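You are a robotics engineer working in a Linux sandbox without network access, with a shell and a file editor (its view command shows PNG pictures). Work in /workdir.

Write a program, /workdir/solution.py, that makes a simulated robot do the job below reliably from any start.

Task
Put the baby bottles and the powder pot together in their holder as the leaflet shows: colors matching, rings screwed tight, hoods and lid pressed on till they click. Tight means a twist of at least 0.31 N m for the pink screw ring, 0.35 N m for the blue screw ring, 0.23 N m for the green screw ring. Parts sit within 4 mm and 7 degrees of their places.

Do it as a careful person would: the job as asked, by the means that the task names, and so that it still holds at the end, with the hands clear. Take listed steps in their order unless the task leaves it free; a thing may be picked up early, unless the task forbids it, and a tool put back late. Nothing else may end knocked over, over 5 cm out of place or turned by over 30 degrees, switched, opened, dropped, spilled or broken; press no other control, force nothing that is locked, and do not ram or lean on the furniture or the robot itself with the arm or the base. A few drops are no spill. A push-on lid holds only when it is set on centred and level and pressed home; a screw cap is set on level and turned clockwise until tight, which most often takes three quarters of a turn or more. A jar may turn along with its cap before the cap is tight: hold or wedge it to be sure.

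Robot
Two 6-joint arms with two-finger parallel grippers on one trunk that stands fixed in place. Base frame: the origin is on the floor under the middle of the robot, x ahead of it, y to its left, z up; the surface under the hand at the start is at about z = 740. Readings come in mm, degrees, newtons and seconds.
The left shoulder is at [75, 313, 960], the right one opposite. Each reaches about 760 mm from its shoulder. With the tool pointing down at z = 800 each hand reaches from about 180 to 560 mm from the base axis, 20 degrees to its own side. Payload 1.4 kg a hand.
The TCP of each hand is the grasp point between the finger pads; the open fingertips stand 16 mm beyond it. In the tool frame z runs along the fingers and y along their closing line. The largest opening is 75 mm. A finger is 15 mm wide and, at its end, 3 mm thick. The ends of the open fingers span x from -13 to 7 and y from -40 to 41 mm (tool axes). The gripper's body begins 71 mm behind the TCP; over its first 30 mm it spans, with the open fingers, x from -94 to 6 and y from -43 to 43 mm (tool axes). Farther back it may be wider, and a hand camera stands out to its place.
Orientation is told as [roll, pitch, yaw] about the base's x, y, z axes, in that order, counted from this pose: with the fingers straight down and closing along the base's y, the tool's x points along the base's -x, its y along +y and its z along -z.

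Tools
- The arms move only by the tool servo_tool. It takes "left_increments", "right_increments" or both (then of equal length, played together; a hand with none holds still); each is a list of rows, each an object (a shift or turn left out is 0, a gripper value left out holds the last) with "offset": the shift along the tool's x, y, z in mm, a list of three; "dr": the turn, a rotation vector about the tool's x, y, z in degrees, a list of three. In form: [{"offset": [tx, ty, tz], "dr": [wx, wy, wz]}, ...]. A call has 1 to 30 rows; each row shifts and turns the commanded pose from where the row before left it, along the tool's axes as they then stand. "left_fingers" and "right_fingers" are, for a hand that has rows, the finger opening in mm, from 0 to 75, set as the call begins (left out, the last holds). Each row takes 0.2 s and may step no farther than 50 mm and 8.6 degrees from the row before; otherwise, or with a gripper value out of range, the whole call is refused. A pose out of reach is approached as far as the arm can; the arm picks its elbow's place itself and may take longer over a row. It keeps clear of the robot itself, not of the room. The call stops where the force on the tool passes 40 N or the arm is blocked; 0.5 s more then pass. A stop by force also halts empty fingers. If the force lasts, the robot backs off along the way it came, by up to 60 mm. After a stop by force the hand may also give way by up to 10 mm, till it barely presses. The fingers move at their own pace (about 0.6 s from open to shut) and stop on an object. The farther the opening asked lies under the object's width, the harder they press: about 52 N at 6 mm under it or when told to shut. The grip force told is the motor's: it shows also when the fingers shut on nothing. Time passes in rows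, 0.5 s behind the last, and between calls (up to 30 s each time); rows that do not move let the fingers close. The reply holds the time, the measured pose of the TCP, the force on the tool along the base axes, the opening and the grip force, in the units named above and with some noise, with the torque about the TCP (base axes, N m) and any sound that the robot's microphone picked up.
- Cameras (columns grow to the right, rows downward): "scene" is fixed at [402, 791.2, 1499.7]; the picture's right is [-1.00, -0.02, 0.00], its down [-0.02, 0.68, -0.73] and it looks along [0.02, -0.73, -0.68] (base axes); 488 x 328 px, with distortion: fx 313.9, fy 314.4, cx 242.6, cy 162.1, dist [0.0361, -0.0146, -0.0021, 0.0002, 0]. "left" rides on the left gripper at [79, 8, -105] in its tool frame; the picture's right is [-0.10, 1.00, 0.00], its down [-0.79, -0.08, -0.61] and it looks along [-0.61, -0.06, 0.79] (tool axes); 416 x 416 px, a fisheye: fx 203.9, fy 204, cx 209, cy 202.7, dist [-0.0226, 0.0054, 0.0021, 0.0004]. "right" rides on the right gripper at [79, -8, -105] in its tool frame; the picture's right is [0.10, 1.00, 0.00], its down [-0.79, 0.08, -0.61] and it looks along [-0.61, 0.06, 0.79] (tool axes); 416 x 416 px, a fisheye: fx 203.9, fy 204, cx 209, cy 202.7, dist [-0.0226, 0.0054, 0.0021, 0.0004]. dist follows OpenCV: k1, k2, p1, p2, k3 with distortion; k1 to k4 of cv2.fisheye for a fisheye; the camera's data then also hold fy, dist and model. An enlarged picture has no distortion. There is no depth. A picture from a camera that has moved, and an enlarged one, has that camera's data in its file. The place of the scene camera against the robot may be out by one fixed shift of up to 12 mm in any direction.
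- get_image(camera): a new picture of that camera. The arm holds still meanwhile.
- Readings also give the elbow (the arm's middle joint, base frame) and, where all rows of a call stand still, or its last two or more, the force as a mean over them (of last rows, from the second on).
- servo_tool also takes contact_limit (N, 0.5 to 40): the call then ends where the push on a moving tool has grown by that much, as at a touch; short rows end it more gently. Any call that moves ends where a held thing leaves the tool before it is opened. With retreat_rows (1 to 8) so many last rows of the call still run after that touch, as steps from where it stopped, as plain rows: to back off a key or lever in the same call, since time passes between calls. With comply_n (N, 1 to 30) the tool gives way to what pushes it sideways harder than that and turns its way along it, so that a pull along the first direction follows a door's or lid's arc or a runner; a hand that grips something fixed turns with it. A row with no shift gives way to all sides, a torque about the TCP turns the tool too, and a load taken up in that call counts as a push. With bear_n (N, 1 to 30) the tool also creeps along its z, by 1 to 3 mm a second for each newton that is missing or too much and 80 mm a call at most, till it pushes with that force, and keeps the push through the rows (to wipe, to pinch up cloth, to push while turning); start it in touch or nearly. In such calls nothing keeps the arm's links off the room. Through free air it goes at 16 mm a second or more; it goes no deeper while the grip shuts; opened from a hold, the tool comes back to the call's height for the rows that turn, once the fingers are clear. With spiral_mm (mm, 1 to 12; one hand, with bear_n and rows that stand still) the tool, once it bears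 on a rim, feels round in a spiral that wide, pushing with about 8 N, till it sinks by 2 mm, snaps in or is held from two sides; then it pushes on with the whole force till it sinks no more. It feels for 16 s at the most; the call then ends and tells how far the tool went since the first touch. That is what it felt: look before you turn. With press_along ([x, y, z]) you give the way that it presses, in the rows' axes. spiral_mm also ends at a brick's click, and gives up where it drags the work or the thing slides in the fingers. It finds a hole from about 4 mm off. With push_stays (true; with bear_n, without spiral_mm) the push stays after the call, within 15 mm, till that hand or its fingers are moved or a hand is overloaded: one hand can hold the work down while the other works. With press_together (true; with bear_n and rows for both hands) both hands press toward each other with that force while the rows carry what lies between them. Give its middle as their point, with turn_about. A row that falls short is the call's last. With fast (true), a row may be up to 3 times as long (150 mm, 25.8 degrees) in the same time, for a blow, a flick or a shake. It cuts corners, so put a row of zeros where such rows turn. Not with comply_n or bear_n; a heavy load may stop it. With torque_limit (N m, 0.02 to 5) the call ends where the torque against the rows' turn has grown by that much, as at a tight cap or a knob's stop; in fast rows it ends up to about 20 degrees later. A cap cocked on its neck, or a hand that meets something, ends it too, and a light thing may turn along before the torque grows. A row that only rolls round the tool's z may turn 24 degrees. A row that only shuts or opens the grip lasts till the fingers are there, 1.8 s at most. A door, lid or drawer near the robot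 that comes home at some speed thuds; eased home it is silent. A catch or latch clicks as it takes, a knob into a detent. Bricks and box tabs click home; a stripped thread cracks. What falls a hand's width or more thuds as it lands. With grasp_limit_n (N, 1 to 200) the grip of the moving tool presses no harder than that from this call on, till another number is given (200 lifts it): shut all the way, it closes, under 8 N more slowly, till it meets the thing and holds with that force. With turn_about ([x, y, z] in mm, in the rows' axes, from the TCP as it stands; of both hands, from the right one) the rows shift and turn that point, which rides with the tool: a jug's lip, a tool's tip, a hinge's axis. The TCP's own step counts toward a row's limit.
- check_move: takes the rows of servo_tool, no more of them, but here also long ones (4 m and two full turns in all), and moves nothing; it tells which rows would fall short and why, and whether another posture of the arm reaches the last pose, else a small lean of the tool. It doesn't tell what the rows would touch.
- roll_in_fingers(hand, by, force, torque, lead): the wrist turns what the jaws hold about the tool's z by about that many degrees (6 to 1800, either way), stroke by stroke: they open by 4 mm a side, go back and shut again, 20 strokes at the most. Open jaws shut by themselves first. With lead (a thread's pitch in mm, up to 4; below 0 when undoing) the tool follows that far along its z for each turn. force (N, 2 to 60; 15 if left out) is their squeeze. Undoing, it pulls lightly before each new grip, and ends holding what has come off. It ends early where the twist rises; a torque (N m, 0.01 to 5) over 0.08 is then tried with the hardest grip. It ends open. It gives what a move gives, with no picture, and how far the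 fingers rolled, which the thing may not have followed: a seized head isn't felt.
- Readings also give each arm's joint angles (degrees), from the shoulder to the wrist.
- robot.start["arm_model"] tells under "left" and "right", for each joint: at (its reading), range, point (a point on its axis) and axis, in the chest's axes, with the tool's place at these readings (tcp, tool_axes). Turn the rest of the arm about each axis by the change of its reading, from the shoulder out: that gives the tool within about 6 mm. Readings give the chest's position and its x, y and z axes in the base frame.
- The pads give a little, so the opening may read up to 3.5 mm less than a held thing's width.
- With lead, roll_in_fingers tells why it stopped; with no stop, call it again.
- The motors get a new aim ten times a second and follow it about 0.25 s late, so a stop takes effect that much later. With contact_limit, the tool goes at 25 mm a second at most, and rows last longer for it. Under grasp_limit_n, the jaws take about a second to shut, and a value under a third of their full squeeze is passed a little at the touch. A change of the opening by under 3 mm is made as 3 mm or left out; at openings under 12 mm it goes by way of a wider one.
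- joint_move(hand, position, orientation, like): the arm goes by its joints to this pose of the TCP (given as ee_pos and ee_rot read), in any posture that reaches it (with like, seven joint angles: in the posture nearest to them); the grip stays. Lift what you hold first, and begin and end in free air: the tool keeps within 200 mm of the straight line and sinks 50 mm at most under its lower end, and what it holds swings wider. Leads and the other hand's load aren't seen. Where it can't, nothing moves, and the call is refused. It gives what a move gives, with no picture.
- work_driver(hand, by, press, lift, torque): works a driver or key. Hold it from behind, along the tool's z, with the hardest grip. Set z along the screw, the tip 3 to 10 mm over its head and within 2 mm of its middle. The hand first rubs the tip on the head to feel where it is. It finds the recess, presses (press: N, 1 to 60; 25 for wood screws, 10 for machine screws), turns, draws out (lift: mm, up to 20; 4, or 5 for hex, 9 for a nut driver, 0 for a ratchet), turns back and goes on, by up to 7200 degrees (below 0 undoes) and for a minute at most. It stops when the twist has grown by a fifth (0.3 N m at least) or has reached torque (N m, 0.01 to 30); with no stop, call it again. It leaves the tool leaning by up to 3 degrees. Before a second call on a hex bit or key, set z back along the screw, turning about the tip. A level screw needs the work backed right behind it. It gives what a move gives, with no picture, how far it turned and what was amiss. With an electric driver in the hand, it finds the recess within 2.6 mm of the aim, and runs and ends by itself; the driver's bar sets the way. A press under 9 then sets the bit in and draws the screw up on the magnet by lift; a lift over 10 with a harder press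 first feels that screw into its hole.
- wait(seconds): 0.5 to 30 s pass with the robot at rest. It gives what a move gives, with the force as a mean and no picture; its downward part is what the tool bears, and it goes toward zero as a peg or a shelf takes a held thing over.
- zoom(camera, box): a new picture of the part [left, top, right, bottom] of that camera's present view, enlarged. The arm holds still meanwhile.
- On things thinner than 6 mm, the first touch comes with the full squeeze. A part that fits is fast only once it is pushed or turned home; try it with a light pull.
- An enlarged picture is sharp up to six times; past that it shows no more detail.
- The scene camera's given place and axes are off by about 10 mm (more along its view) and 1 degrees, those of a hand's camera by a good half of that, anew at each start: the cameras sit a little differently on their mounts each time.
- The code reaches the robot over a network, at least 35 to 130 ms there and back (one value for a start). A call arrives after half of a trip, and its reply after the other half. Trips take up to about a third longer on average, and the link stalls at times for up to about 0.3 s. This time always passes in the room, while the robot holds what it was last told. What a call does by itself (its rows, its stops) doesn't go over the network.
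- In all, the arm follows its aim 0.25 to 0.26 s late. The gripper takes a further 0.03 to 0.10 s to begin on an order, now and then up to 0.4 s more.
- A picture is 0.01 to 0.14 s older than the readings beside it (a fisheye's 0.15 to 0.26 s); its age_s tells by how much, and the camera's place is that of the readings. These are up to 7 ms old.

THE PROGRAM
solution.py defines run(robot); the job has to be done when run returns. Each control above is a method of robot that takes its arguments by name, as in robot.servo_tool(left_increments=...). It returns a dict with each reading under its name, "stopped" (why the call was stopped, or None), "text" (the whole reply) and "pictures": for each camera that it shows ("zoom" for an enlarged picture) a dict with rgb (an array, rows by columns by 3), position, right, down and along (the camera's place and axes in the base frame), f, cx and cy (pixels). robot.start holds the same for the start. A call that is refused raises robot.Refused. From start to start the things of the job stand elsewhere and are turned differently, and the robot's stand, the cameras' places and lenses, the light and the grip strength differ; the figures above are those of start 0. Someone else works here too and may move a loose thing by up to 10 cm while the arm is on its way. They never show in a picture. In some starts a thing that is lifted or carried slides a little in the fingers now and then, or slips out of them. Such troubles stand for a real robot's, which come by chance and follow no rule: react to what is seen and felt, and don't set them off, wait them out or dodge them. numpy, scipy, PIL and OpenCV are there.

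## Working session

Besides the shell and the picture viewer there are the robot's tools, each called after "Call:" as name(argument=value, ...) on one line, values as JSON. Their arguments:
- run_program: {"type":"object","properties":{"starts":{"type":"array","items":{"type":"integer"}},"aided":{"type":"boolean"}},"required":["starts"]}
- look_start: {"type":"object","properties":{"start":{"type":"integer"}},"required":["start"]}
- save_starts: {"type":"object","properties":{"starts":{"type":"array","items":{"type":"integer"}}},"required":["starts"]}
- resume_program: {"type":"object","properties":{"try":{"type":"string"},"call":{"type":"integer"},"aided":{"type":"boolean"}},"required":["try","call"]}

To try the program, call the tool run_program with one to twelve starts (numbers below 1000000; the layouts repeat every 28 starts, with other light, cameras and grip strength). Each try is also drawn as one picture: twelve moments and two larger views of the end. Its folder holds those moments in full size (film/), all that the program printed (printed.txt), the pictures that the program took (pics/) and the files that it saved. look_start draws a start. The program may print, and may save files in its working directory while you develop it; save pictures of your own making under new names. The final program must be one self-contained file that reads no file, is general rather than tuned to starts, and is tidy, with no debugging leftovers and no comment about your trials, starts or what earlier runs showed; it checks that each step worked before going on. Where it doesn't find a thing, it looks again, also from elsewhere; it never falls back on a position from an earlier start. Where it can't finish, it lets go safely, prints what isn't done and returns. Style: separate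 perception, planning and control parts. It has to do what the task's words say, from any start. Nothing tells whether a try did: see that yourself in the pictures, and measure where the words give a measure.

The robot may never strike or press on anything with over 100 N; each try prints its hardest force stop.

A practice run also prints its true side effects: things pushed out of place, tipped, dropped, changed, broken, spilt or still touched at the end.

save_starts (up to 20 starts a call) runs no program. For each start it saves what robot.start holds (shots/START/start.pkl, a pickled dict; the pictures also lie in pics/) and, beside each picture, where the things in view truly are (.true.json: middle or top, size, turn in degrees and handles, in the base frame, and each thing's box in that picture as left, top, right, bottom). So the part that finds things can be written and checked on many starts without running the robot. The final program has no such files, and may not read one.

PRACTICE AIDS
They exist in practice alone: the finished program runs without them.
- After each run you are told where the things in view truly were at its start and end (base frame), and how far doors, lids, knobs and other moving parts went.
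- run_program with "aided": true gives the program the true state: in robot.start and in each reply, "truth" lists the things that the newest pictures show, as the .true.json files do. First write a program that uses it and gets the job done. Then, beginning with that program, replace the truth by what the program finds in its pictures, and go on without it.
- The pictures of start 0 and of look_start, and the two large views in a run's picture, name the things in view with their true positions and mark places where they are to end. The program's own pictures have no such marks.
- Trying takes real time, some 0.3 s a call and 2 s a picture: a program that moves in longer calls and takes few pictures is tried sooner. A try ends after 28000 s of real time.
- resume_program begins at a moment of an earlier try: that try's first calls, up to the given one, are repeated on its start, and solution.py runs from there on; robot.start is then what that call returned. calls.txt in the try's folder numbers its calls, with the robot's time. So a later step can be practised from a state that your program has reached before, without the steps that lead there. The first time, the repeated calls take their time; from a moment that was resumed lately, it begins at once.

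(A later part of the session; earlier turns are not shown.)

```bash
cd /workdir && cat src/h_plan.py
```

```text
# =============================================================================
# Planning
# =============================================================================

SPINS = np.arange(0.0, 360.0, 10.0)
BLOCKER_COST = 8.0
HOP_COST = 3.0
WEDGE = 14.0
TWIST = 32.0


@dataclass
class Handling:
    """How a kind of part is gripped and set in its place."""
    height: float   # of the grip on the part's axis
    depth: float    # of the grip beyond the TCP
    floor: float    # the height on the part that the fingertips stay over
    width: float
    opening: float
    force: float
    early: float    # how far over its last height it is let go
    gate: float     # how far over that it has to be centred
    lift: float     # how far over that it is clear of its stack
    leeway: float   # how far over that it may seem to be when it is in its place
    ease: float     # the lean of the tool that begins to make setting it in place harder
    leans: tuple = ((-60, 70),)

    def __post_init__(self):
        self.lean = np.concatenate([np.arange(low, high + 1, 2.5) for low, high in self.leans])
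        lean = self.lean[:, None] + 0 * SPINS
        tip = (FINGERTIP - self.depth) * np.cos(np.radians(lean)) + 8.0 * np.abs(np.sin(np.radians(lean)))
        height = np.maximum(self.height, self.floor + tip)
        self.grasps = pose(height[..., None] * Z, tool_rotation(SPINS, lean)) @ pose(-self.depth * Z)


HANDLING = {
    "bottle": Handling(72.0, 8.0, 0.0, 51.3, 68, 40, 0.0, 30, 55, 12.0, 28),
    "pot": Handling(40.0, 8.0, 30.0, 51.5, 68, 40, 0.0, 30, 55, 12.0, 28),
    "vent": Handling(87.5, 8.0, 0.0, 33.5, 48, 22, 8.0, 9, 100, 5.0, 40, ((-110, 135),)),
    "teat": Handling(9.0, 10.5, 6.0, 26.6, 44, 8, 0.0, 14, 40, 5.0, 20),
    "ring": Handling(7.0, 10.5, 2.5, 51.3, 66, 45, 6.4, 16, 62, 6.5, 18),
    "hood": Handling(24.0, 6.0, 10.0, 50.3, 66, 59, 0.0, 13, 56, 6.5, 18),
    "lid": Handling(7.0, 10.5, 2.5, 51.3, 66, 59, 0.0, 13, 40, 6.0, 18),
    "well": Handling(12.0, 8.0, 5.0, 63.7, 74, 59, 0.0, 0, 45, 0.0, 45),
}
# Grips that only serve to bring a part out of a tight or a far place: a vent's tube, a ring's collar, a teat's tip.
SPARE_GRIPS = {
    "vent": Handling(48.0, 11.5, 0.0, 7.4, 24, 22, 0.0, 0, 0, 0.0, 45, ((-135, -65), (82.5, 135))),
    "ring": Handling(18.0, 12.5, 13.8, 43.0, 58, 25, 0.0, 0, 0, 0.0, 45),
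    "teat": Handling(29.0, 11.0, 0.0, 10.0, 32, 8, 0.0, 0, 0, 0.0, 45),
}


class Mishap(Exception):
    """A step did not go as planned."""


@dataclass
class Carry:
    """One hand takes a part and sets it down. grasp is the tool in the part's frame, end the tool's last pose."""
    hand: str
    part: Part
    handling: Handling
    grasp: np.ndarray
    goal: Part
    end: np.ndarray
    cost: float


@dataclass
class Hold:
    """A part in a hand. inside is its pose in tool axes now, taken the same at first, origin its former pose."""
    hand: str
    part: Part
    handling: Handling
    inside: np.ndarray
    taken: np.ndarray
    origin: np.ndarray

    @property
    def skin(self):
        """The load's surface in tool axes; a well stands for the whole holder."""
        along_holder = WELL_OFFSETS - WELL_OFFSETS[WELL_ORDER.index(self.part.colour)] if self.part.kind == "well" else [0]
        return np.vstack([apply(self.inside, self.part.shape.skin + offset * X) for offset in along_holder])


def approach_height(part):
    """How far over its grasp the open fingers are clear of a part."""
    handling = HANDLING[part.kind]
    if part.axis[2] < 0.9:
        return max(45.0, part.shape.radius + 36)
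    return max(handling.lift, 45.0, part.shape.height - handling.height + 22)


def strain(points):
    """A quick guess, for each hand, of how awkward it is to work at points on the table."""
    radius = np.array([length(flat(points - arm_base(hand))) for hand in SIDE])
    return (np.maximum(radius - 440, 0) / 90) ** 2 + (np.maximum(290 - radius, 0) / 60) ** 2


def cheapest(costs):
    return min(own.min() for own in costs.values())


def longest_run(flags):
    """First index and length of the longest run of true flags round a circle."""
    twice = np.r_[flags, flags]
    return max(((i, int(np.argmin(np.r_[twice[i:i + len(flags)], False]))) for i in range(len(flags))),
               key=lambda run: run[1])


def paced(hand, route, speed):
    """Joint angles along a route, one set for each row of at most speed mm."""
    knots = np.linspace(0, len(route) - 1, 24 * (len(route) - 1) + 1)
    fine = np.stack([np.interp(knots, np.arange(len(route)), column) for column in route.T], 1)
    poses = forward(hand, fine)
    steps = inverse(poses[:-1]) @ poses[1:]
    cost = np.maximum(length(steps[:, :3, 3]), 6.0 * length(turn_vector(steps[:, :3, :3])))
    done = np.r_[0, np.cumsum(cost + 1e-6)]
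    count = int(np.ceil(done[-1] / speed))
    count += min(count - 1, 2)
    pace = np.minimum(np.minimum(np.arange(1, count + 1), np.arange(count, 0, -1)), 3.0)
    marks = np.cumsum(pace) / pace.sum() * done[-1]
    return np.stack([np.interp(marks, done, column) for column in fine.T], 1)


class Planner:
    """Chooses grasps, resting places and ways for the arms. site holds the wells as they are to stand."""

    def __init__(self, models, room, parts):
        self.models, self.room, self.parts = models, room, parts
        self.site = self.wells
        self.front = min(part.centre[0] for part in parts)

    @property
    def wells(self):
        return [part for part in self.parts if part.kind == "well"]

    def others(self, *parts):
        return [other for other in self.parts if other not in parts]

    def moving_with(self, part):
        return self.wells if part.kind == "well" else [part]

    def stack(self, well):
        return [well] + sorted((p for p in self.parts if p.well is well), key=lambda p: STEPS.index(p.kind))

    def later(self, part, well):
        """What will stand round a part when its turn comes."""
        step = STEPS.index(part.kind)
        stacks = [Part(kind, own.colour, pose()).seated(own) for own in self.site for kind in STACKS[own.colour]
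                  if STEPS.index(kind) < step + (own is not well)]
        return self.site + stacks + [p for p in self.others(part) if p.loose and STEPS.index(p.kind) >= step]

    def gaps(self, hand, q, opening, obstacles, load=np.zeros((0, 3))):
        """How far the arm and its load stay from the table, the robot's body, the room and each obstacle."""
        middles, radii = gripper_balls(hand, opening)
        tools, joints = self.models[hand].tool(q), arm_chain(hand, q)[1]
        forearm = joints[:, 3:4] + np.array([[0.0], [0.25], [0.5]]) * (joints[:, 2:3] - joints[:, 3:4])
        points = np.concatenate([forearm, apply(tools, np.vstack([middles, load]))], 1)
        radii = np.r_[np.full(3, 38.0), radii, np.zeros(len(load))]
        gaps = np.full((3 + len(obstacles), len(q)), 99.0)
        gaps[0] = (points[..., 2] - TABLE - radii).min(1)
        gaps[1] = (body_distance(points) - radii)[:, 3:].min(1)
        gaps[2] = (self.room.distance(points) - radii).min(1)
        for row, part in zip(gaps[3:], obstacles):
            near = (length(points[:, ::3] - part.centre) < 150).any(1)
            row[near] = (part.shape.distance(apply(inverse(part.pose), points[near])) - radii).min(1)
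        return gaps

    def rate(self, hand, tools, lift, opening, obstacles, ease, grace=0.0):
        """The cost of working at each tool pose, coming down from lift mm above it; inf where that can't be.

        grace narrows the margins, so that a plan need not be given up for a small correction.
        """
        q, high = (self.models[hand].joints(shifted(tools, height * Z)) for height in (0.0, lift))
        room = np.minimum(joint_room(q), joint_room(high)) + grace / 2
        fit = (room > 2.5) & (np.minimum(q[..., 2], high[..., 2]) > 21 - grace) & (np.abs(tools[..., 2, 1]) < 0.65)
        costs = np.full(fit.shape, np.inf)
        if fit.any():
            q, gaps = q[fit], self.gaps(hand, q[fit], opening, obstacles) + grace
            price = np.r_[np.inf, np.inf, [BLOCKER_COST if part.loose else np.inf for part in obstacles]]
            costs[fit] = ((angle_between(tools[fit][:, :3, 2], -Z) / ease) ** 2 + 6 * tools[fit][:, 2, 1] ** 2
                          + 1.5 * ramp(room[fit], 14, 2) ** 2 + 2 * ramp(q[:, 2], 55, 21) ** 2
                          + 0.3 * (q[:, 5] / 90) ** 2 + 2 * (ramp(gaps[1:], 16, 2) ** 2).sum(0)
                          + np.where(gaps[1:] < 2, price[:, None], 0).sum(0) + np.where(gaps[0] < 1.5, np.inf, 0))
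        return costs

    def picks(self, part, obstacles, grips=HANDLING):
        """For each hand, the costs of taking the part or of setting it down there, by lean and spin."""
        handling = grips[part.kind]
        tools = part.frame @ handling.grasps
        if part.kind == "well":
            tools[:, SPINS % 180 != 90] = np.nan
        return {hand: self.rate(hand, tools, approach_height(part), handling.opening, obstacles, 45) for hand in SIDE}

    def seats(self, goal, obstacles):
        handling = HANDLING[goal.kind]
        tools = shifted(goal.frame @ handling.grasps, handling.early * Z)
        return {hand: self.rate(hand, tools, handling.lift, handling.opening, obstacles, handling.ease)
                for hand in SIDE}

    def still_fits(self, carry):
        """Whether a carry's grasp can be taken as things now stand."""
        part, opening = carry.part, carry.handling.opening
        obstacles = [p.at(p.pose, fixed=True) for p in self.others(*self.moving_with(part))]
        return np.isfinite(self.rate(carry.hand, (part.frame @ carry.grasp)[None], 30.0, opening, obstacles, 45, 3.0)[0])

    def stance(self, hold, goal, now):
        """The tool pose that sets a held part down at its goal, not far from the pose now; None if there is none."""
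        handling, spins = hold.handling, np.arange(0.0, 1 if goal.kind == "well" else 360, 5.0)
        tools = goal.frame @ pose(rotation=about(2, spins)) @ inverse(hold.inside)
        tips = apply(tools[0], gripper_balls(hold.hand, handling.width)[0])[:, 2].min()
        tools = shifted(tools, Z * (handling.early if goal.well else np.clip(TABLE + 2 - tips, 0, 8)))
        obstacles = [p.at(p.pose, fixed=True) for p in self.others(*self.moving_with(hold.part))]
        lift, ease = (handling.lift, handling.ease) if goal.well else (30.0, 45)
        costs = self.rate(hold.hand, tools, lift, handling.opening, obstacles, ease, 3.0)
        costs += angle_between(tools[:, :3, 0], now[:3, 0]) / 120
        return tools[costs.argmin()] if np.isfinite(costs.min()) else None

    def refuge(self, hold, now):
        """A tool pose that puts a held part back where it was, or else on a free place of the table."""
        part = hold.part.at(hold.origin)
        places = [[part]] if part.skin[:, 2].min() < TABLE + 12 else []
        if part.loose:
            places += itertools.islice(self.resting_places(hold.part), 60)
        stances = (self.stance(replace(hold, inside=inside), rest, now)
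                   for inside in (hold.inside, hold.taken) for ways in places for rest in ways)
        return next((tool for tool in stances if tool is not None), None)

    def touch(self, part):
        """The hand and the tool pose with which shut fingertips best rest on a part's top."""
        top = part.foot + part.shape.height * Z
        tools = pose(top, tool_rotation(SPINS, np.arange(0.0, 41.0, 5.0)[:, None])) @ pose(-FINGERTIP * Z)
        obstacles = [other for other in self.others(part) if other.well is not part.well]
        costs = {hand: self.rate(hand, tools, 30.0, 0.0, obstacles, 15) for hand in SIDE}
        hand = min(costs, key=lambda own: costs[own].min())
        if np.isinf(costs[hand].min()):
            raise Mishap("there is no room to press it")
        return hand, tools.reshape(-1, 4, 4)[costs[hand].argmin()]

    def viewpoint(self, hold, hover, top, tried):
        """A new tool pose near hover from which the camera looks down on a stack's top, past what the hand holds."""
        model, gripper = self.models[hold.hand], gripper_blocks(hold.handling.width)
        offsets = [radius * direction(SPINS[::3]) + height * Z for radius, height in ((52, 5), (52, 40), (30, 40))]
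        tools = shifted(hover, np.vstack(offsets + [5 * Z]))
        q, rim = model.joints(tools), top.centre + (top.shape.radius + 4) * direction(SPINS[::2])
        gaps = self.gaps(hold.hand, np.nan_to_num(q), hold.handling.width, self.others(hold.part), hold.skin).min(0)
        costs = 3 * ramp(joint_room(q), 8, 0) + 99 * (joint_room(q) < 0) + 20 * ramp(gaps, 16, 0) ** 2
        costs += sum(2.0 * (length((tools - tool)[:, :3, 3]) < 40) for tool in tried)
        for index, tool in enumerate(tools):
            camera = tool @ model.mount
            sight = top.centre - camera[:3, 3]
            bodies = [(block, tool) for block in gripper] + [(hold.part.shape, tool @ hold.inside)]
            costs[index] += (6 * occluded(camera[:3, 3], rim, bodies).mean() + (tool - hover)[2, 3] / 60
                             + ((angle_between(sight, -Z) - 14) / 22) ** 2 + (angle_between(sight, camera[:3, 2]) / 45) ** 4)
        return tools[costs.argmin()]

    @staticmethod
    def join(part, picks, goal, places, grips=HANDLING):
        """The best carry. Both ends share the lean; only for the holder they share the spin, too."""
        handling, options = grips[part.kind], []
        for hand in SIDE:
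            rest = places[hand] if part.kind == "well" else places[hand].min(1, keepdims=True)
            total = picks[hand] + rest
            lean, spin = np.unravel_index(total.argmin(), total.shape)
            last = spin if part.kind == "well" else places[hand][lean].argmin()
            end = shifted(goal.frame @ handling.grasps[lean, last], handling.early * Z * bool(goal.well))
            options.append(Carry(hand, part, handling, handling.grasps[lean, spin], goal, end, total[lean, spin]))
        return min(options, key=lambda carry: carry.cost)

    def resting_places(self, part, well=None, reserved=np.zeros((0, 3))):
        """Free places on the table for a part on its way to a well, the most promising first."""
        spots = np.array(box(np.arange(self.front, 620, 22.0), np.arange(-500, 501, 22.0), [TABLE]))
        taken = np.vstack([other.skin for other in self.others(part) + self.site] + [reserved])
        margin = np.minimum(length(flat(spots[:, None] - taken)).min(1), self.room.space(spots) + 6) - part.shape.reach
        promise = ((strain(part.centre)[:, None] + 0.4 * strain(spots)).min(0) + length(spots - part.centre) / 600
                   + (strain((well or part).foot)[:, None] + strain(spots)).min(0) + 2 * ramp(margin, 70, 15) ** 2)
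        promise[(margin < 18) | (length(flat(spots - part.centre)) < 45) & (part.kind != "vent")] = np.inf
        while np.isfinite(promise.min()):
            spot = spots[promise.argmin()]
            promise[length(spots - spot) < 40] = np.inf
            if part.kind != "vent":
                yield [part.at(pose(spot))]
                continue
            ways = [part.at(resting_pose(spot - 87 * direction(a), a, *USUAL_RESTS["vent"][0])) for a in SPINS[::2]]
            yield [way for way in ways if self.room.space(way.skin).min() > 10
                   and length(flat(way.skin[:, None] - taken)).min() > 14]

    def hop(self, part, reserved=np.zeros((0, 3))):
        """The carry to a resting place from which the part gets to its well best, at the cost of both."""
        well, others = self.well_for(part), self.others(part)
        grips, picks = HANDLING, self.picks(part, others)
        if part.kind in SPARE_GRIPS and cheapest(self.picks(part, others, SPARE_GRIPS)) + 3 < cheapest(picks):
            grips, picks = SPARE_GRIPS, self.picks(part, others, SPARE_GRIPS)
        later, goal = self.later(part, well), part.seated(well)
        seats, options = self.seats(goal, later), []
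        for ways in itertools.islice(self.resting_places(part, well, reserved), 50 * np.isfinite(cheapest(picks))):
            for rest in ways:
                carry = self.join(part, picks, rest, self.picks(rest, others, grips), grips)
                if np.isfinite(carry.cost):
                    carry.cost += min(self.join(rest, self.picks(rest, later), goal, seats).cost, 15.0)
                    options.append(carry)
            if len(options) >= (40 if part.kind == "vent" else 10):
                break
        return min(options, key=lambda carry: carry.cost, default=None)

    def well_for(self, part):
        """The well that a loose part is meant for: the one it is over, or else by its rank from right to left."""
        alike = sorted((p for p in self.parts if p.loose and p.name == part.name), key=lambda p: p.centre[1])
        filled = [p.well.colour for p in self.parts if p.kind == part.kind and p.well]
        wells = sorted((w for w in self.site if part.suits(w) and w.colour not in filled), key=lambda w: w.foot[1])
        under = [w for w in wells if length(flat(w.foot - part.centre)) < 22 and part.centre[2] > TABLE + 70]
        return (under + [wells[alike.index(part)]])[0]

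    def unblocked(self, carry, depth=0):
        """The carry itself or, where a loose part is in its way, the carry that takes that one aside."""
        if carry is None or not np.isfinite(carry.cost) or depth > 3:
            raise Mishap("there is no way to take it")
        obstacles = [part for part in self.others(carry.part) if part.loose]
        tools = np.array([carry.part.frame @ carry.grasp, carry.end])
        opening = carry.handling.opening
        gaps = self.gaps(carry.hand, self.models[carry.hand].joints(tools), opening, obstacles)[3:].min(1)
        if gaps.min(initial=99) >= 2:
            return carry
        blocker = obstacles[gaps.argmin()]
        reserved = apply(tools, gripper_balls(carry.hand, opening)[0]).reshape(-1, 3)
        return self.unblocked(self.hop(blocker, reserved), depth + 1)

    def next_carry(self, part, hops):
        """The next carry on a loose part's way into the holder; hops tells how many it has had."""
        well, others = self.well_for(part), self.others(part)
        picks, goal = self.picks(part, others), part.seated(well)
        carry = self.join(part, picks, goal, self.seats(goal, others))
        if carry.cost > HOP_COST * (1 + hops) + cheapest(picks) or np.isinf(carry.cost):
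            hop = self.hop(part)
            if hop and hop.cost + HOP_COST * (1 + hops) < carry.cost:
                carry = hop
        return self.unblocked(carry)

    def rescue(self):
        """A carry that brings out a part which could not be taken once the holder is filled, if there is one."""
        for part in (p for p in self.parts if p.loose):
            well = self.well_for(part)
            later = cheapest(self.picks(part, self.later(part, well)))
            if later > 5 and later > 2 + cheapest(self.picks(part, self.others(part))):
                return self.unblocked(self.hop(part))
        return None

    def site_costs(self, feet):
        """For holders whose wells stand at the given feet, a guess of what the job would cost."""
        radius = np.array([length(flat(feet - arm_base(hand))) for hand in SIDE])
        screwing = ((np.maximum(radius - 440, 0) / 45) ** 2 + (np.maximum(290 - radius, 0) / 30) ** 2).min(0)
        costs = screwing[:, :3].sum(1) + 3 * (ramp(self.room.distance(feet + 60 * Z), 130, 50) ** 2).sum(1)
        for part in (p for p in self.parts if p.loose):
            there = strain(feet[:, WELL_ORDER.index(self.well_for(part).colour)])
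            direct = (np.maximum(strain(part.centre)[:, None], there) + 2 * there).min(0)
            costs += np.minimum(direct, HOP_COST + strain(part.centre).min() + 2 * there.min(0))
            gap = length(flat(feet[:, :, None] - part.skin[::3])).min((1, 2)) - 50
            costs += HOP_COST * np.where(gap < 6, 1.0, 0.2 * ramp(gap, 50, 6))
        return costs

    def holder_carry(self):
        """Chooses where the holder is to stand and tells the next carry toward that; none if it stands well."""
        wells = self.site = self.wells
        poses = np.array(box(np.arange(self.front, 540, 15.0), np.arange(-300, 301, 20.0), np.arange(-180, 180, 10.0)))
        feet = flat(poses)[:, None] + WELL_OFFSETS[:, None] * direction(poses[:, 2:]) + wells[0].foot[2] * Z
        swing = np.abs(wrap(poses[:, 2] - heading(wells[0].pose[:3, 0])))
        keep = (self.room.space(feet).min(1) > 48) & (swing < 115) & (feet[..., 0].min(1) >= self.front)
        costs = self.site_costs(feet[keep]) + 2 * HOP_COST + swing[keep] / 60
        staying = self.site_costs(np.array([[well.foot for well in wells]]))[0]
        picks = {index: self.picks(wells[index], self.others(*wells)) for index in (1, 2)}
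        for place in poses[keep][np.argsort(costs)[:min(200, np.sum(costs < staying))]]:
            site = holder_wells(flat(place), place[2])
            in_way = [part for part in self.others(*wells)
                      if min(length(flat(part.skin - well.foot)).min() for well in site) < 56]
            rest = [part for part in self.others(*wells, *in_way)]
            carry = min((self.join(wells[i], picks[i], site[i], self.picks(site[i], rest)) for i in picks),
                        key=lambda option: option.cost)
            if np.isfinite(carry.cost):
                self.site = site
                if not in_way:
                    return self.unblocked(carry)
                return self.unblocked(self.hop(in_way[0]))
        return None

    @staticmethod
    def detours(start, goal):
        """Ways between two sets of joint angles, from the straight one to those that rise or draw the arm in."""
        up = np.array([0, -1, 0, 1, 0, 0])
        rises = sorted(itertools.product((0, 6, 13, 22), repeat=2), key=sum)
        for first, second in rises:
            yield [start + first * up, goal + second * up]
        for drawn_in in ([10, 90, 70], [-8, 85, 80]):
            for first, second in rises:
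                middle = [np.r_[q[0], drawn_in, 90, q[5]] for q in (start, goal)]
                yield [start + first * up, *middle, goal + second * up]

    def route(self, hand, start, goal, opening, obstacles, load, upright=None):
        """Joint angles on the clearest way through the air. upright is an axis of the tool that has to stay so."""
        model, best = self.models[hand], (-np.inf, None)
        for knots in self.detours(start, goal):
            knots = np.clip(knots, JOINT_MIN + 1, JOINT_MAX - 1)
            path = np.vstack([start, paced(hand, np.vstack([start, knots, goal]), 20.0)])
            tools = model.tool(path)
            if upright is not None:
                level = model.joints(turned(tools, align(tools[:, :3, :3] @ upright, Z), tools[:, :3, 3]))[1:-1]
                path[1:-1] = np.where(joint_room(level)[:, None] > 0, level, path[1:-1])
            gaps = self.gaps(hand, path, opening, obstacles, load)
            gone = np.r_[0, np.cumsum(length(np.diff(tools[:, :3, 3], axis=0)))]
            wanted = np.minimum(gaps[:, :1] + 0.1 * gone, gaps[:, -1:] + 0.1 * (gone[-1] - gone)).clip(max=25)
            score = (gaps - wanted).min() + 3
            if score > best[0] + 1:
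                best = (score, path[1:])
            if score >= 0:
                break
        return best[1]

    def stroke(self, ring, hands=SIDE):
        """The hand and the tool poses of the best clockwise stroke round a ring, and the ring's wedging grip."""
        handling, options = HANDLING["ring"], []
        tools = ring.frame @ handling.grasps[np.isin(handling.lean, np.arange(0, 46, 5))]
        obstacles = [part for part in self.others(ring) if part.well is not ring.well]
        for hand in hands:
            wedge = self.wedge(hand, ring, tools, obstacles)
            for row, costs in zip(tools, self.rate(hand, tools, 50.0, handling.opening, obstacles, 20)):
                first, count = longest_run(costs < min(costs.min() + 3, BLOCKER_COST))
                run = (first + np.arange(count))[::-1][:19] % len(SPINS)
                if count > 4 and np.isfinite(wedge[0]):
                    options.append((600 / (10 * len(run) - 10) + costs[run].mean() + wedge[0], hand, row[run], *wedge[1:]))
        if not options:
            raise Mishap("there is no room to turn it")
        return min(options, key=lambda option: option[0])[1:]

    def wedge(self, hand, ring, tools, obstacles):
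        """The cost of the best way to jam a bottle in its well, the grip on its ring and the axis to lean it about.

        It leans along the holder toward the pot, which presses that end on the table. The fingers close that way, too,
        so that it can't swing between them.
        """
        foot, options, lengthwise = ring.well.foot, [], ring.well.pose[:3, 0]
        grips = tools[np.abs(wrap(2 * (heading(tools[..., :3, 1]) - heading(lengthwise) - TWIST / 2))) <= 30]
        upright = self.rate(hand, grips, 50.0, HANDLING["ring"].opening, obstacles, 25)
        for sign in (1, -1):
            axis, costs = sign * np.cross(Z, lengthwise), upright + 25.0 * (sign < 0)
            for twist in (0, -TWIST):
                leaning = turned(grips, turn(WEDGE * axis) @ about(2, twist), foot)
                q = self.models[hand].joints(leaning)
                gaps = self.gaps(hand, np.nan_to_num(q), HANDLING["ring"].width, obstacles).min(0)
                costs = costs + 3 * ramp(gaps, 6, -6) + ramp(joint_room(q), 12, 0) + np.where(joint_room(q) < 0, np.inf, 0)
            options.append((costs.min(), grips[costs.argmin()], axis))
        return min(options, key=lambda option: option[0])
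```

```bash
cd /workdir && cat src/i_control.py src/g_closeup.py
```

```text
# =============================================================================
# Control
# =============================================================================

FELL_SHORT = "it fell short"


def read_pose(reply, hand):
    rotation = Rotation.from_euler("xyz", reply[hand + "_ee_rot"], degrees=True).as_matrix()
    return pose(reply[hand + "_ee_pos"], rotation @ DOWN)


def read_joints(reply, hand):
    """The joint angles, sharpened by the finer reading of the TCP."""
    q = np.delete(np.array(reply[hand + "_joint angles"], float), 2)
    told, reckoned = read_pose(reply, hand), forward(hand, q)
    miss = np.r_[told[:3, 3] - reckoned[:3, 3], turn_vector(told[:3, :3] @ reckoned[:3, :3].T)]
    weight = 1 / np.array([0.1, 0.1, 0.1, 0.07, 0.07, 0.07])
    slope = weight[:, None] * jacobian(hand, q)
    return q + np.linalg.solve(slope.T @ slope + np.eye(6) / 0.06 ** 2, slope.T @ (weight * miss))


def steps_between(poses):
    """The steps from pose to pose, cut up where they are too long for a row."""
    steps = []
    for step in inverse(poses[:-1]) @ poses[1:]:
        count = int(max(length(step[:3, 3]) / 49.0, length(turn_vector(step[:3, :3])) / 8.5)) + 1
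        marks = blend(pose(), step, np.linspace(0, 1, count + 1))
        steps += list(inverse(marks[:-1]) @ marks[1:])
    return steps


class Arm:
    """One arm with its readings. Friction makes each joint trail its command, which is made up for here."""

    def __init__(self, body, hand):
        self.body, self.hand = body, hand
        picture = body.reply["pictures"][hand]
        self.lens = Lens(picture)
        self.model = ArmModel(hand, inverse(read_pose(body.reply, hand)) @ camera_pose(picture))
        self.q, self.command = read_joints(body.reply, hand), None
        self.slack, self.droop = np.zeros(6), np.zeros(6)
        self.trail = np.array([0.25, 0.7, 0.4, 0.55, 0.45, 0.5])

    @property
    def tool(self):
        return self.model.tool(self.q, self.slack)

    @property
    def opening(self):
        return self.reading("gripper_width")

    @property
    def aim(self):
        """The joint angles that the motors are now told to hold."""
        q = inverse_kinematics(self.hand, self.command)
        return np.where(np.isnan(q), self.q, q)

    def reading(self, name):
        return self.body.reply[f"{self.hand}_{name}"]

    def note(self, way):
        q = read_joints(self.body.reply, self.hand)
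        self.slack = np.where(way != 0, way, np.clip(self.slack + (q - self.q) / 0.3, -1, 1))
        self.q = q

    def learn(self, way):
        surprise = np.clip(self.aim - self.q - self.droop - self.trail * way, -0.8, 0.8) * (way != 0)
        self.droop += 0.15 * surprise
        self.trail = np.clip(self.trail + 0.15 * surprise * way, 0.1, 1.3)

    def relax(self):
        """After a stop or a push the commanded pose is not known; this sets it to the measured one."""
        if self.command is None:
            self.command = read_pose(self.body.reply, self.hand)
            self.body.call("joint_move", hand=self.hand, position=self.reading("ee_pos"),
                           orientation=self.reading("ee_rot"), like=self.reading("joint angles"))

    def steps(self, route, speed):
        """The steps of the commanded pose that lead the joints along a route, and the way that each last moves."""
        self.relax()
        path = paced(self.hand, np.vstack([self.q, route]), speed)
        ways, way, turning = [], np.zeros(6), self.q.copy()
        for q in path:
            moved = (np.abs(q - turning) > 0.12) | ((q - turning) * way > 0)
            way = np.where(moved, np.sign(q - turning), way)
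            turning = np.where(moved, q, turning)
            ways.append(way)
        aims = np.clip(path + self.droop + self.trail * np.array(ways), JOINT_MIN, JOINT_MAX)
        return steps_between(np.concatenate([self.command[None], forward(self.hand, aims)])), way

    def move(self, route, speed=40.0, **options):
        """Follows a route; a soft part that gives way in the grip stops the arm as if lost, so it goes on then."""
        for _ in range(3):
            stopped = self.body.move({self.hand: route}, speed, **options)
            if "left the tool" not in (stopped or ""):
                break
            route = route[min(length(np.array(route) - self.q).argmin() + 1, len(route) - 1):]
        return stopped

    def line(self, *tools, speed=22.0, **options):
        """Moves the tool straight from pose to pose; tells why it stopped, if it did."""
        ends = [self.tool, *tools]
        path = self.model.joints(np.concatenate([blend(a, b, np.linspace(0.2, 1, 5)) for a, b in zip(ends, tools)]))
        reached = joint_room(path) > -2
        if not reached[-1]:
            raise Mishap("it is out of reach")
        return self.move(path[reached], speed, **options)

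    def centre(self, point, target, within):
        """Brings a point in tool axes over a target with the wrist's joints, which have the least friction."""
        for _ in range(4):
            miss = (target - apply(self.tool, point))[:2]
            if length(miss) < within:
                break
            self.relax()
            slope = jacobian(self.hand, self.q, apply(forward(self.hand, self.q), point))[:2, 3:5]
            change = np.clip(np.linalg.solve(slope.T @ slope + 0.2 * np.eye(2), slope.T @ miss), -1.5, 1.5)
            way = np.r_[0, 0, 0, np.sign(change) * (np.abs(change) > 0.1), 0]
            goal = self.q + np.r_[0, 0, 0, change, 0] + self.droop + self.trail * way
            run_up = goal - way * (2 * self.trail + 0.9)
            commands = forward(self.hand, np.array([self.aim, run_up, run_up, (run_up + goal) / 2, goal]))
            self.body.play({self.hand: steps_between(commands)}, {self.hand: way})

    def hold(self, rows, **options):
        return self.body.play({self.hand: rows * [pose()]}, **options)

    def open(self, width):
        self.relax()
        self.hold(2, **{self.hand + "_fingers": float(width)})

    def shut(self, force):
        self.hold(6, grasp_limit_n=force, **{self.hand + "_fingers": 0})

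    def bear(self, force, steps, **options):
        """Makes steps while the tool pushes straight down with a force; tells why it stopped, if it did."""
        return self.body.play({self.hand: steps}, bear_n=force, press_along=(-self.tool[2, :3]).tolist(), **options)

    def swing(self, rotation, point):
        """Turns the commanded pose slowly about a point, both in tool axes; any push stays."""
        count = int(np.ceil(length(rotation) / 2.5))
        return self.body.play({self.hand: count * [turned(pose(), turn(rotation / count), point)] + 2 * [pose()]})

    def torque(self, axis):
        """The torque on the tool about an axis through the TCP, given in tool axes."""
        return float(self.tool[:3, :3] @ axis @ self.reading("ft_torque"))

    def picture(self):
        return Picture(self.body.call("get_image", camera=self.hand)["pictures"][self.hand], self)

    def enlarged(self, region):
        return self.body.call("zoom", camera=self.hand, box=region)["pictures"]["zoom"]

    def close_up(self, parts, margin):
        return Picture(self.enlarged(framing(self.lens, self.tool @ self.model.mount, parts, margin)), self)


class Body:
    """The robot's controls, with the state of both arms kept up to date. sounds is all that it has heard."""

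    def __init__(self, robot):
        self.robot, self.reply, self.sounds = robot, robot.start, []
        self.arms = {hand: Arm(self, hand) for hand in SIDE}

    def call(self, control, ways=None, **arguments):
        try:
            reply = getattr(self.robot, control)(**arguments)
        except self.robot.Refused as refusal:
            raise Mishap(f"a call was refused ({refusal})") from refusal
        if reply.get("heard"):
            self.sounds.append(str(reply["heard"]))
        if "left_ee_pos" in reply:
            self.reply = reply
            for hand, arm in self.arms.items():
                arm.note((ways or {}).get(hand, np.zeros(6)))
        return reply

    def play(self, steps, ways=None, **options):
        """Plays a list of steps for each moving hand; tells why it stopped, if it did."""
        count = max(len(own) for own in steps.values())
        for first in range(0, count, 30):
            chunks = {hand: [*own, *count * [pose()]][first:min(first + 30, count)] for hand, own in steps.items()}
            rows = {hand + "_increments": [{"offset": step[:3, 3].tolist(), "dr": turn_vector(step[:3, :3]).tolist()}
                                           for step in chunk] for hand, chunk in chunks.items()}
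            stopped = self.call("servo_tool", ways, **rows, **options)["stopped"]
            for hand, chunk in chunks.items():
                arm = self.arms[hand]
                known = arm.command is not None and not stopped and "bear_n" not in options
                arm.command = np.linalg.multi_dot([arm.command, *chunk]) if known else None
            if stopped:
                return stopped
        return None

    def move(self, routes, speed=40.0, **options):
        """Moves each hand through its list of joint angles, easing in and out; tells why it stopped, if it did."""
        steps, ways = {}, {}
        for hand, route in routes.items():
            steps[hand], ways[hand] = self.arms[hand].steps(route, speed)
        stopped = self.play(steps, ways, **options)
        for hand in () if stopped else routes:
            arm = self.arms[hand]
            miss = inverse(forward(hand, routes[hand][-1])) @ forward(hand, arm.q)
            if np.abs(arm.q - routes[hand][-1]).max() > 3.0:
                arm.command = None
            else:
                arm.learn(ways[hand])
            if length(miss[:3, 3]) > 20 or length(turn_vector(miss[:3, :3])) > 6:
                arm.command, stopped = None, FELL_SHORT
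        return stopped


# =============================================================================
# Perception: close looks and things that have moved
# =============================================================================

def framing(lens, camera, parts, margin):
    """The square of a camera's view that holds the parts, with a margin in mm."""
    points = apply(inverse(camera), np.vstack([part.skin for part in parts]))
    pixels = lens.project(points)
    low, high = pixels.min(0), pixels.max(0)
    half = np.clip(max(high - low) / 2 + margin * lens.focal[0] / length(points.mean(0)), 35, 130)
    middle = np.clip((low + high) / 2, half, lens.size - half)
    return np.round(np.r_[middle - half, middle + half]).astype(int).tolist()


def grounded(part):
    """The part's pose, put on the table if it is seen in it or barely over it."""
    gap = part.skin[:, 2].min() - TABLE
    return shifted(part.pose, -gap * Z) if gap < 4 else part.pose


def shift_all(parts, motion):
    for part in parts:
        part.pose = pose(apply(motion, part.foot), turn(turn_vector(motion[:3, :3] @ part.pose[:3, :3])))


def level_part(motion, point):
    """What a motion does within the table's plane, at a point."""
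    return shifted(turned(pose(), about(2, heading(motion[:3, 0])), point), flat(apply(motion, point) - point))


def fit_tilted(picture, part, others, search, spread, tilt, axes=np.eye(3), pivot=None):
    """The part as it is fitted with the given freedom, and the score of that."""
    for _ in range(3 if part.kind == "vent" else 1):   # seen end on, a vent shows its tilt only faintly
        fit = fit_parts(picture, [part], search, spread, tilt, others, axes, pivot)
        part = part.at(fit.motion @ part.pose)
    return part, float(np.sqrt(fit.quality * overlap(picture, part, others)))


def fit_held(picture, part, others):
    """The part as it truly sits between the fingers, where it may have slid and swung. A teat may be squashed."""
    axes, pivot = picture.tool[:3, :3], apply(picture.tool, 8.0 * Z)
    across = axes[:, 1] @ part.pose[:3, :3]
    give = np.clip(1 - picture.opening / (2 * part.shape.profile[3, 0]), 0, 0.3) * (part.kind == "teat")
    squash = pose(rotation=np.eye(3) - give * np.outer(across, across))

    def fitted(angle, search, spread, swing):
        guess = part.at(turned(part.pose, turn(angle * axes[:, 1]), pivot) @ squash)
        found, score = fit_tilted(picture, guess, others, search, spread, swing, axes, pivot)
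        return part.at(found.pose @ np.linalg.inv(squash)), score

    vent = part.kind == "vent"
    best = fitted(0, 6.0, (3, 1, 2), 12.0 if vent else (0.7, 3, 0.7))
    for angle in (0, -12, 12, -26, 26):
        if best[1] < 0.6:
            found, score = fitted(angle, 16.0, (10, 1, 10), 12.0 if vent else (2, 6, 2))
            best = max(best, (found, score - 0.15), key=lambda option: option[1])
    return best


def fit_seated(picture, part, others):
    """The part as it sits on its stack, maybe askew, and the score of that."""
    best = fit_tilted(picture, part, others, 9.0, (6, 6, 4), (3, 3, 0))
    for angle in range(0, 360, 60):
        if best[1] < 0.55:
            guess = part.at(shifted(turned(part.pose, turn(22 * direction(angle)), part.foot), 6 * Z))
            found, score = fit_tilted(picture, guess, others, 14.0, (10, 10, 5), (9, 9, 0))
            best = max(best, (found, score - 0.08), key=lambda option: option[1])
    return best


def rim_search(picture, wells):
    """The motion that best lays the wells' rims on their colours, within a hand's width of where they were."""
    cell, middle, azimuth = 4.0, np.mean([well.foot for well in wells], 0), heading(wells[0].pose[:3, 0])
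    line = cell * np.arange(-70, 71)
    pixels = picture.pixels(middle + np.reshape(box(line, line, [wells[0].shape.height]), (len(line), -1, 3)))
    rim = (np.abs(np.hypot(*np.indices((19, 19)) - 9) * cell - 30) < 2.6).astype(np.float32)
    moves = np.array(box(line[42:-42], line[42:-42], np.arange(-60.0, 61.0, 3.0)))
    scores = 0.0
    for well, offset in zip(wells, WELL_OFFSETS):
        match = cv2.filter2D(sample(picture.paint(well), pixels) * picture.lens.covers(pixels), -1, rim)
        at = np.round((moves + offset * direction(azimuth + moves[:, 2]))[:, :2] / cell).astype(int) + 70
        scores = scores + match[at[:, 0], at[:, 1]]
    move = moves[scores.argmax()]
    return shifted(turned(pose(), about(2, move[2]), middle), flat(move))


def follow_holder(picture, fixed, others):
    """Moves the wells and what is in them to where the picture shows them; tells if they may be lost."""
    wells = [part for part in fixed if part.kind == "well"]
    middle = np.mean([well.foot for well in wells], 0)

    def fitted(motion):
        moved = [part.at(motion @ part.pose) for part in fixed]
        fit = fit_parts(picture, [p for p in moved if p.kind == "well"], 9.0, (15, 15, 2), (0, 0, 4),
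                        others + [p for p in moved if p.kind != "well"])
        return fit.quality, level_part(fit.motion @ motion, middle)

    shown = sum(outline(picture, well, others + [p for p in fixed if p is not well]).share
                for well in wells if length(well.foot - picture.eye) < 430 and picture.sees(well.centre, -20))
    if shown < 1.2:
        return False
    quality, motion = fitted(pose())
    if quality < 0.45:
        second = fitted(rim_search(picture, wells))
        quality, motion = second if second[0] > quality + 0.12 else (quality, motion)
    if quality > 0.4:
        shift_all(fixed, motion)
    return quality < 0.25


def follow_part(picture, part, others):
    """Moves a loose part to where the picture shows it; tells if it is gone from its place to nowhere in view."""
    if (length(part.centre - picture.eye) > 430 or not picture.sees(part.centre, 15)
            or outline(picture, part, others).share < 0.7):
        return False
    best = judge(picture, part, 8.0, others, 2.0)
    if best.score < 0.45:
        near = [s for s in detect(picture, [(part.kind, part.colour)], others, True)
                if length(s.part.centre - part.centre) < 150 and s.score > max(0.55, best.score + 0.2)]
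        best = max([best] + near, key=lambda sighting: sighting.score)
    if best.score > 0.55 and length(flat(best.part.centre - part.centre)) > 5:
        part.pose = grounded(best.part)
    return best.score < 0.15


def review(picture, parts, carried):
    """Brings the parts' places up to date with a wide picture, and tells which ones it misses."""
    fixed = [part for part in parts if not part.loose and part not in carried]
    gone = fixed if fixed and follow_holder(picture, fixed, [p for p in parts if p not in fixed]) else []
    return gone + [part for part in parts if part.loose and part not in carried
                   and follow_part(picture, part, [p for p in parts if p is not part])]
```

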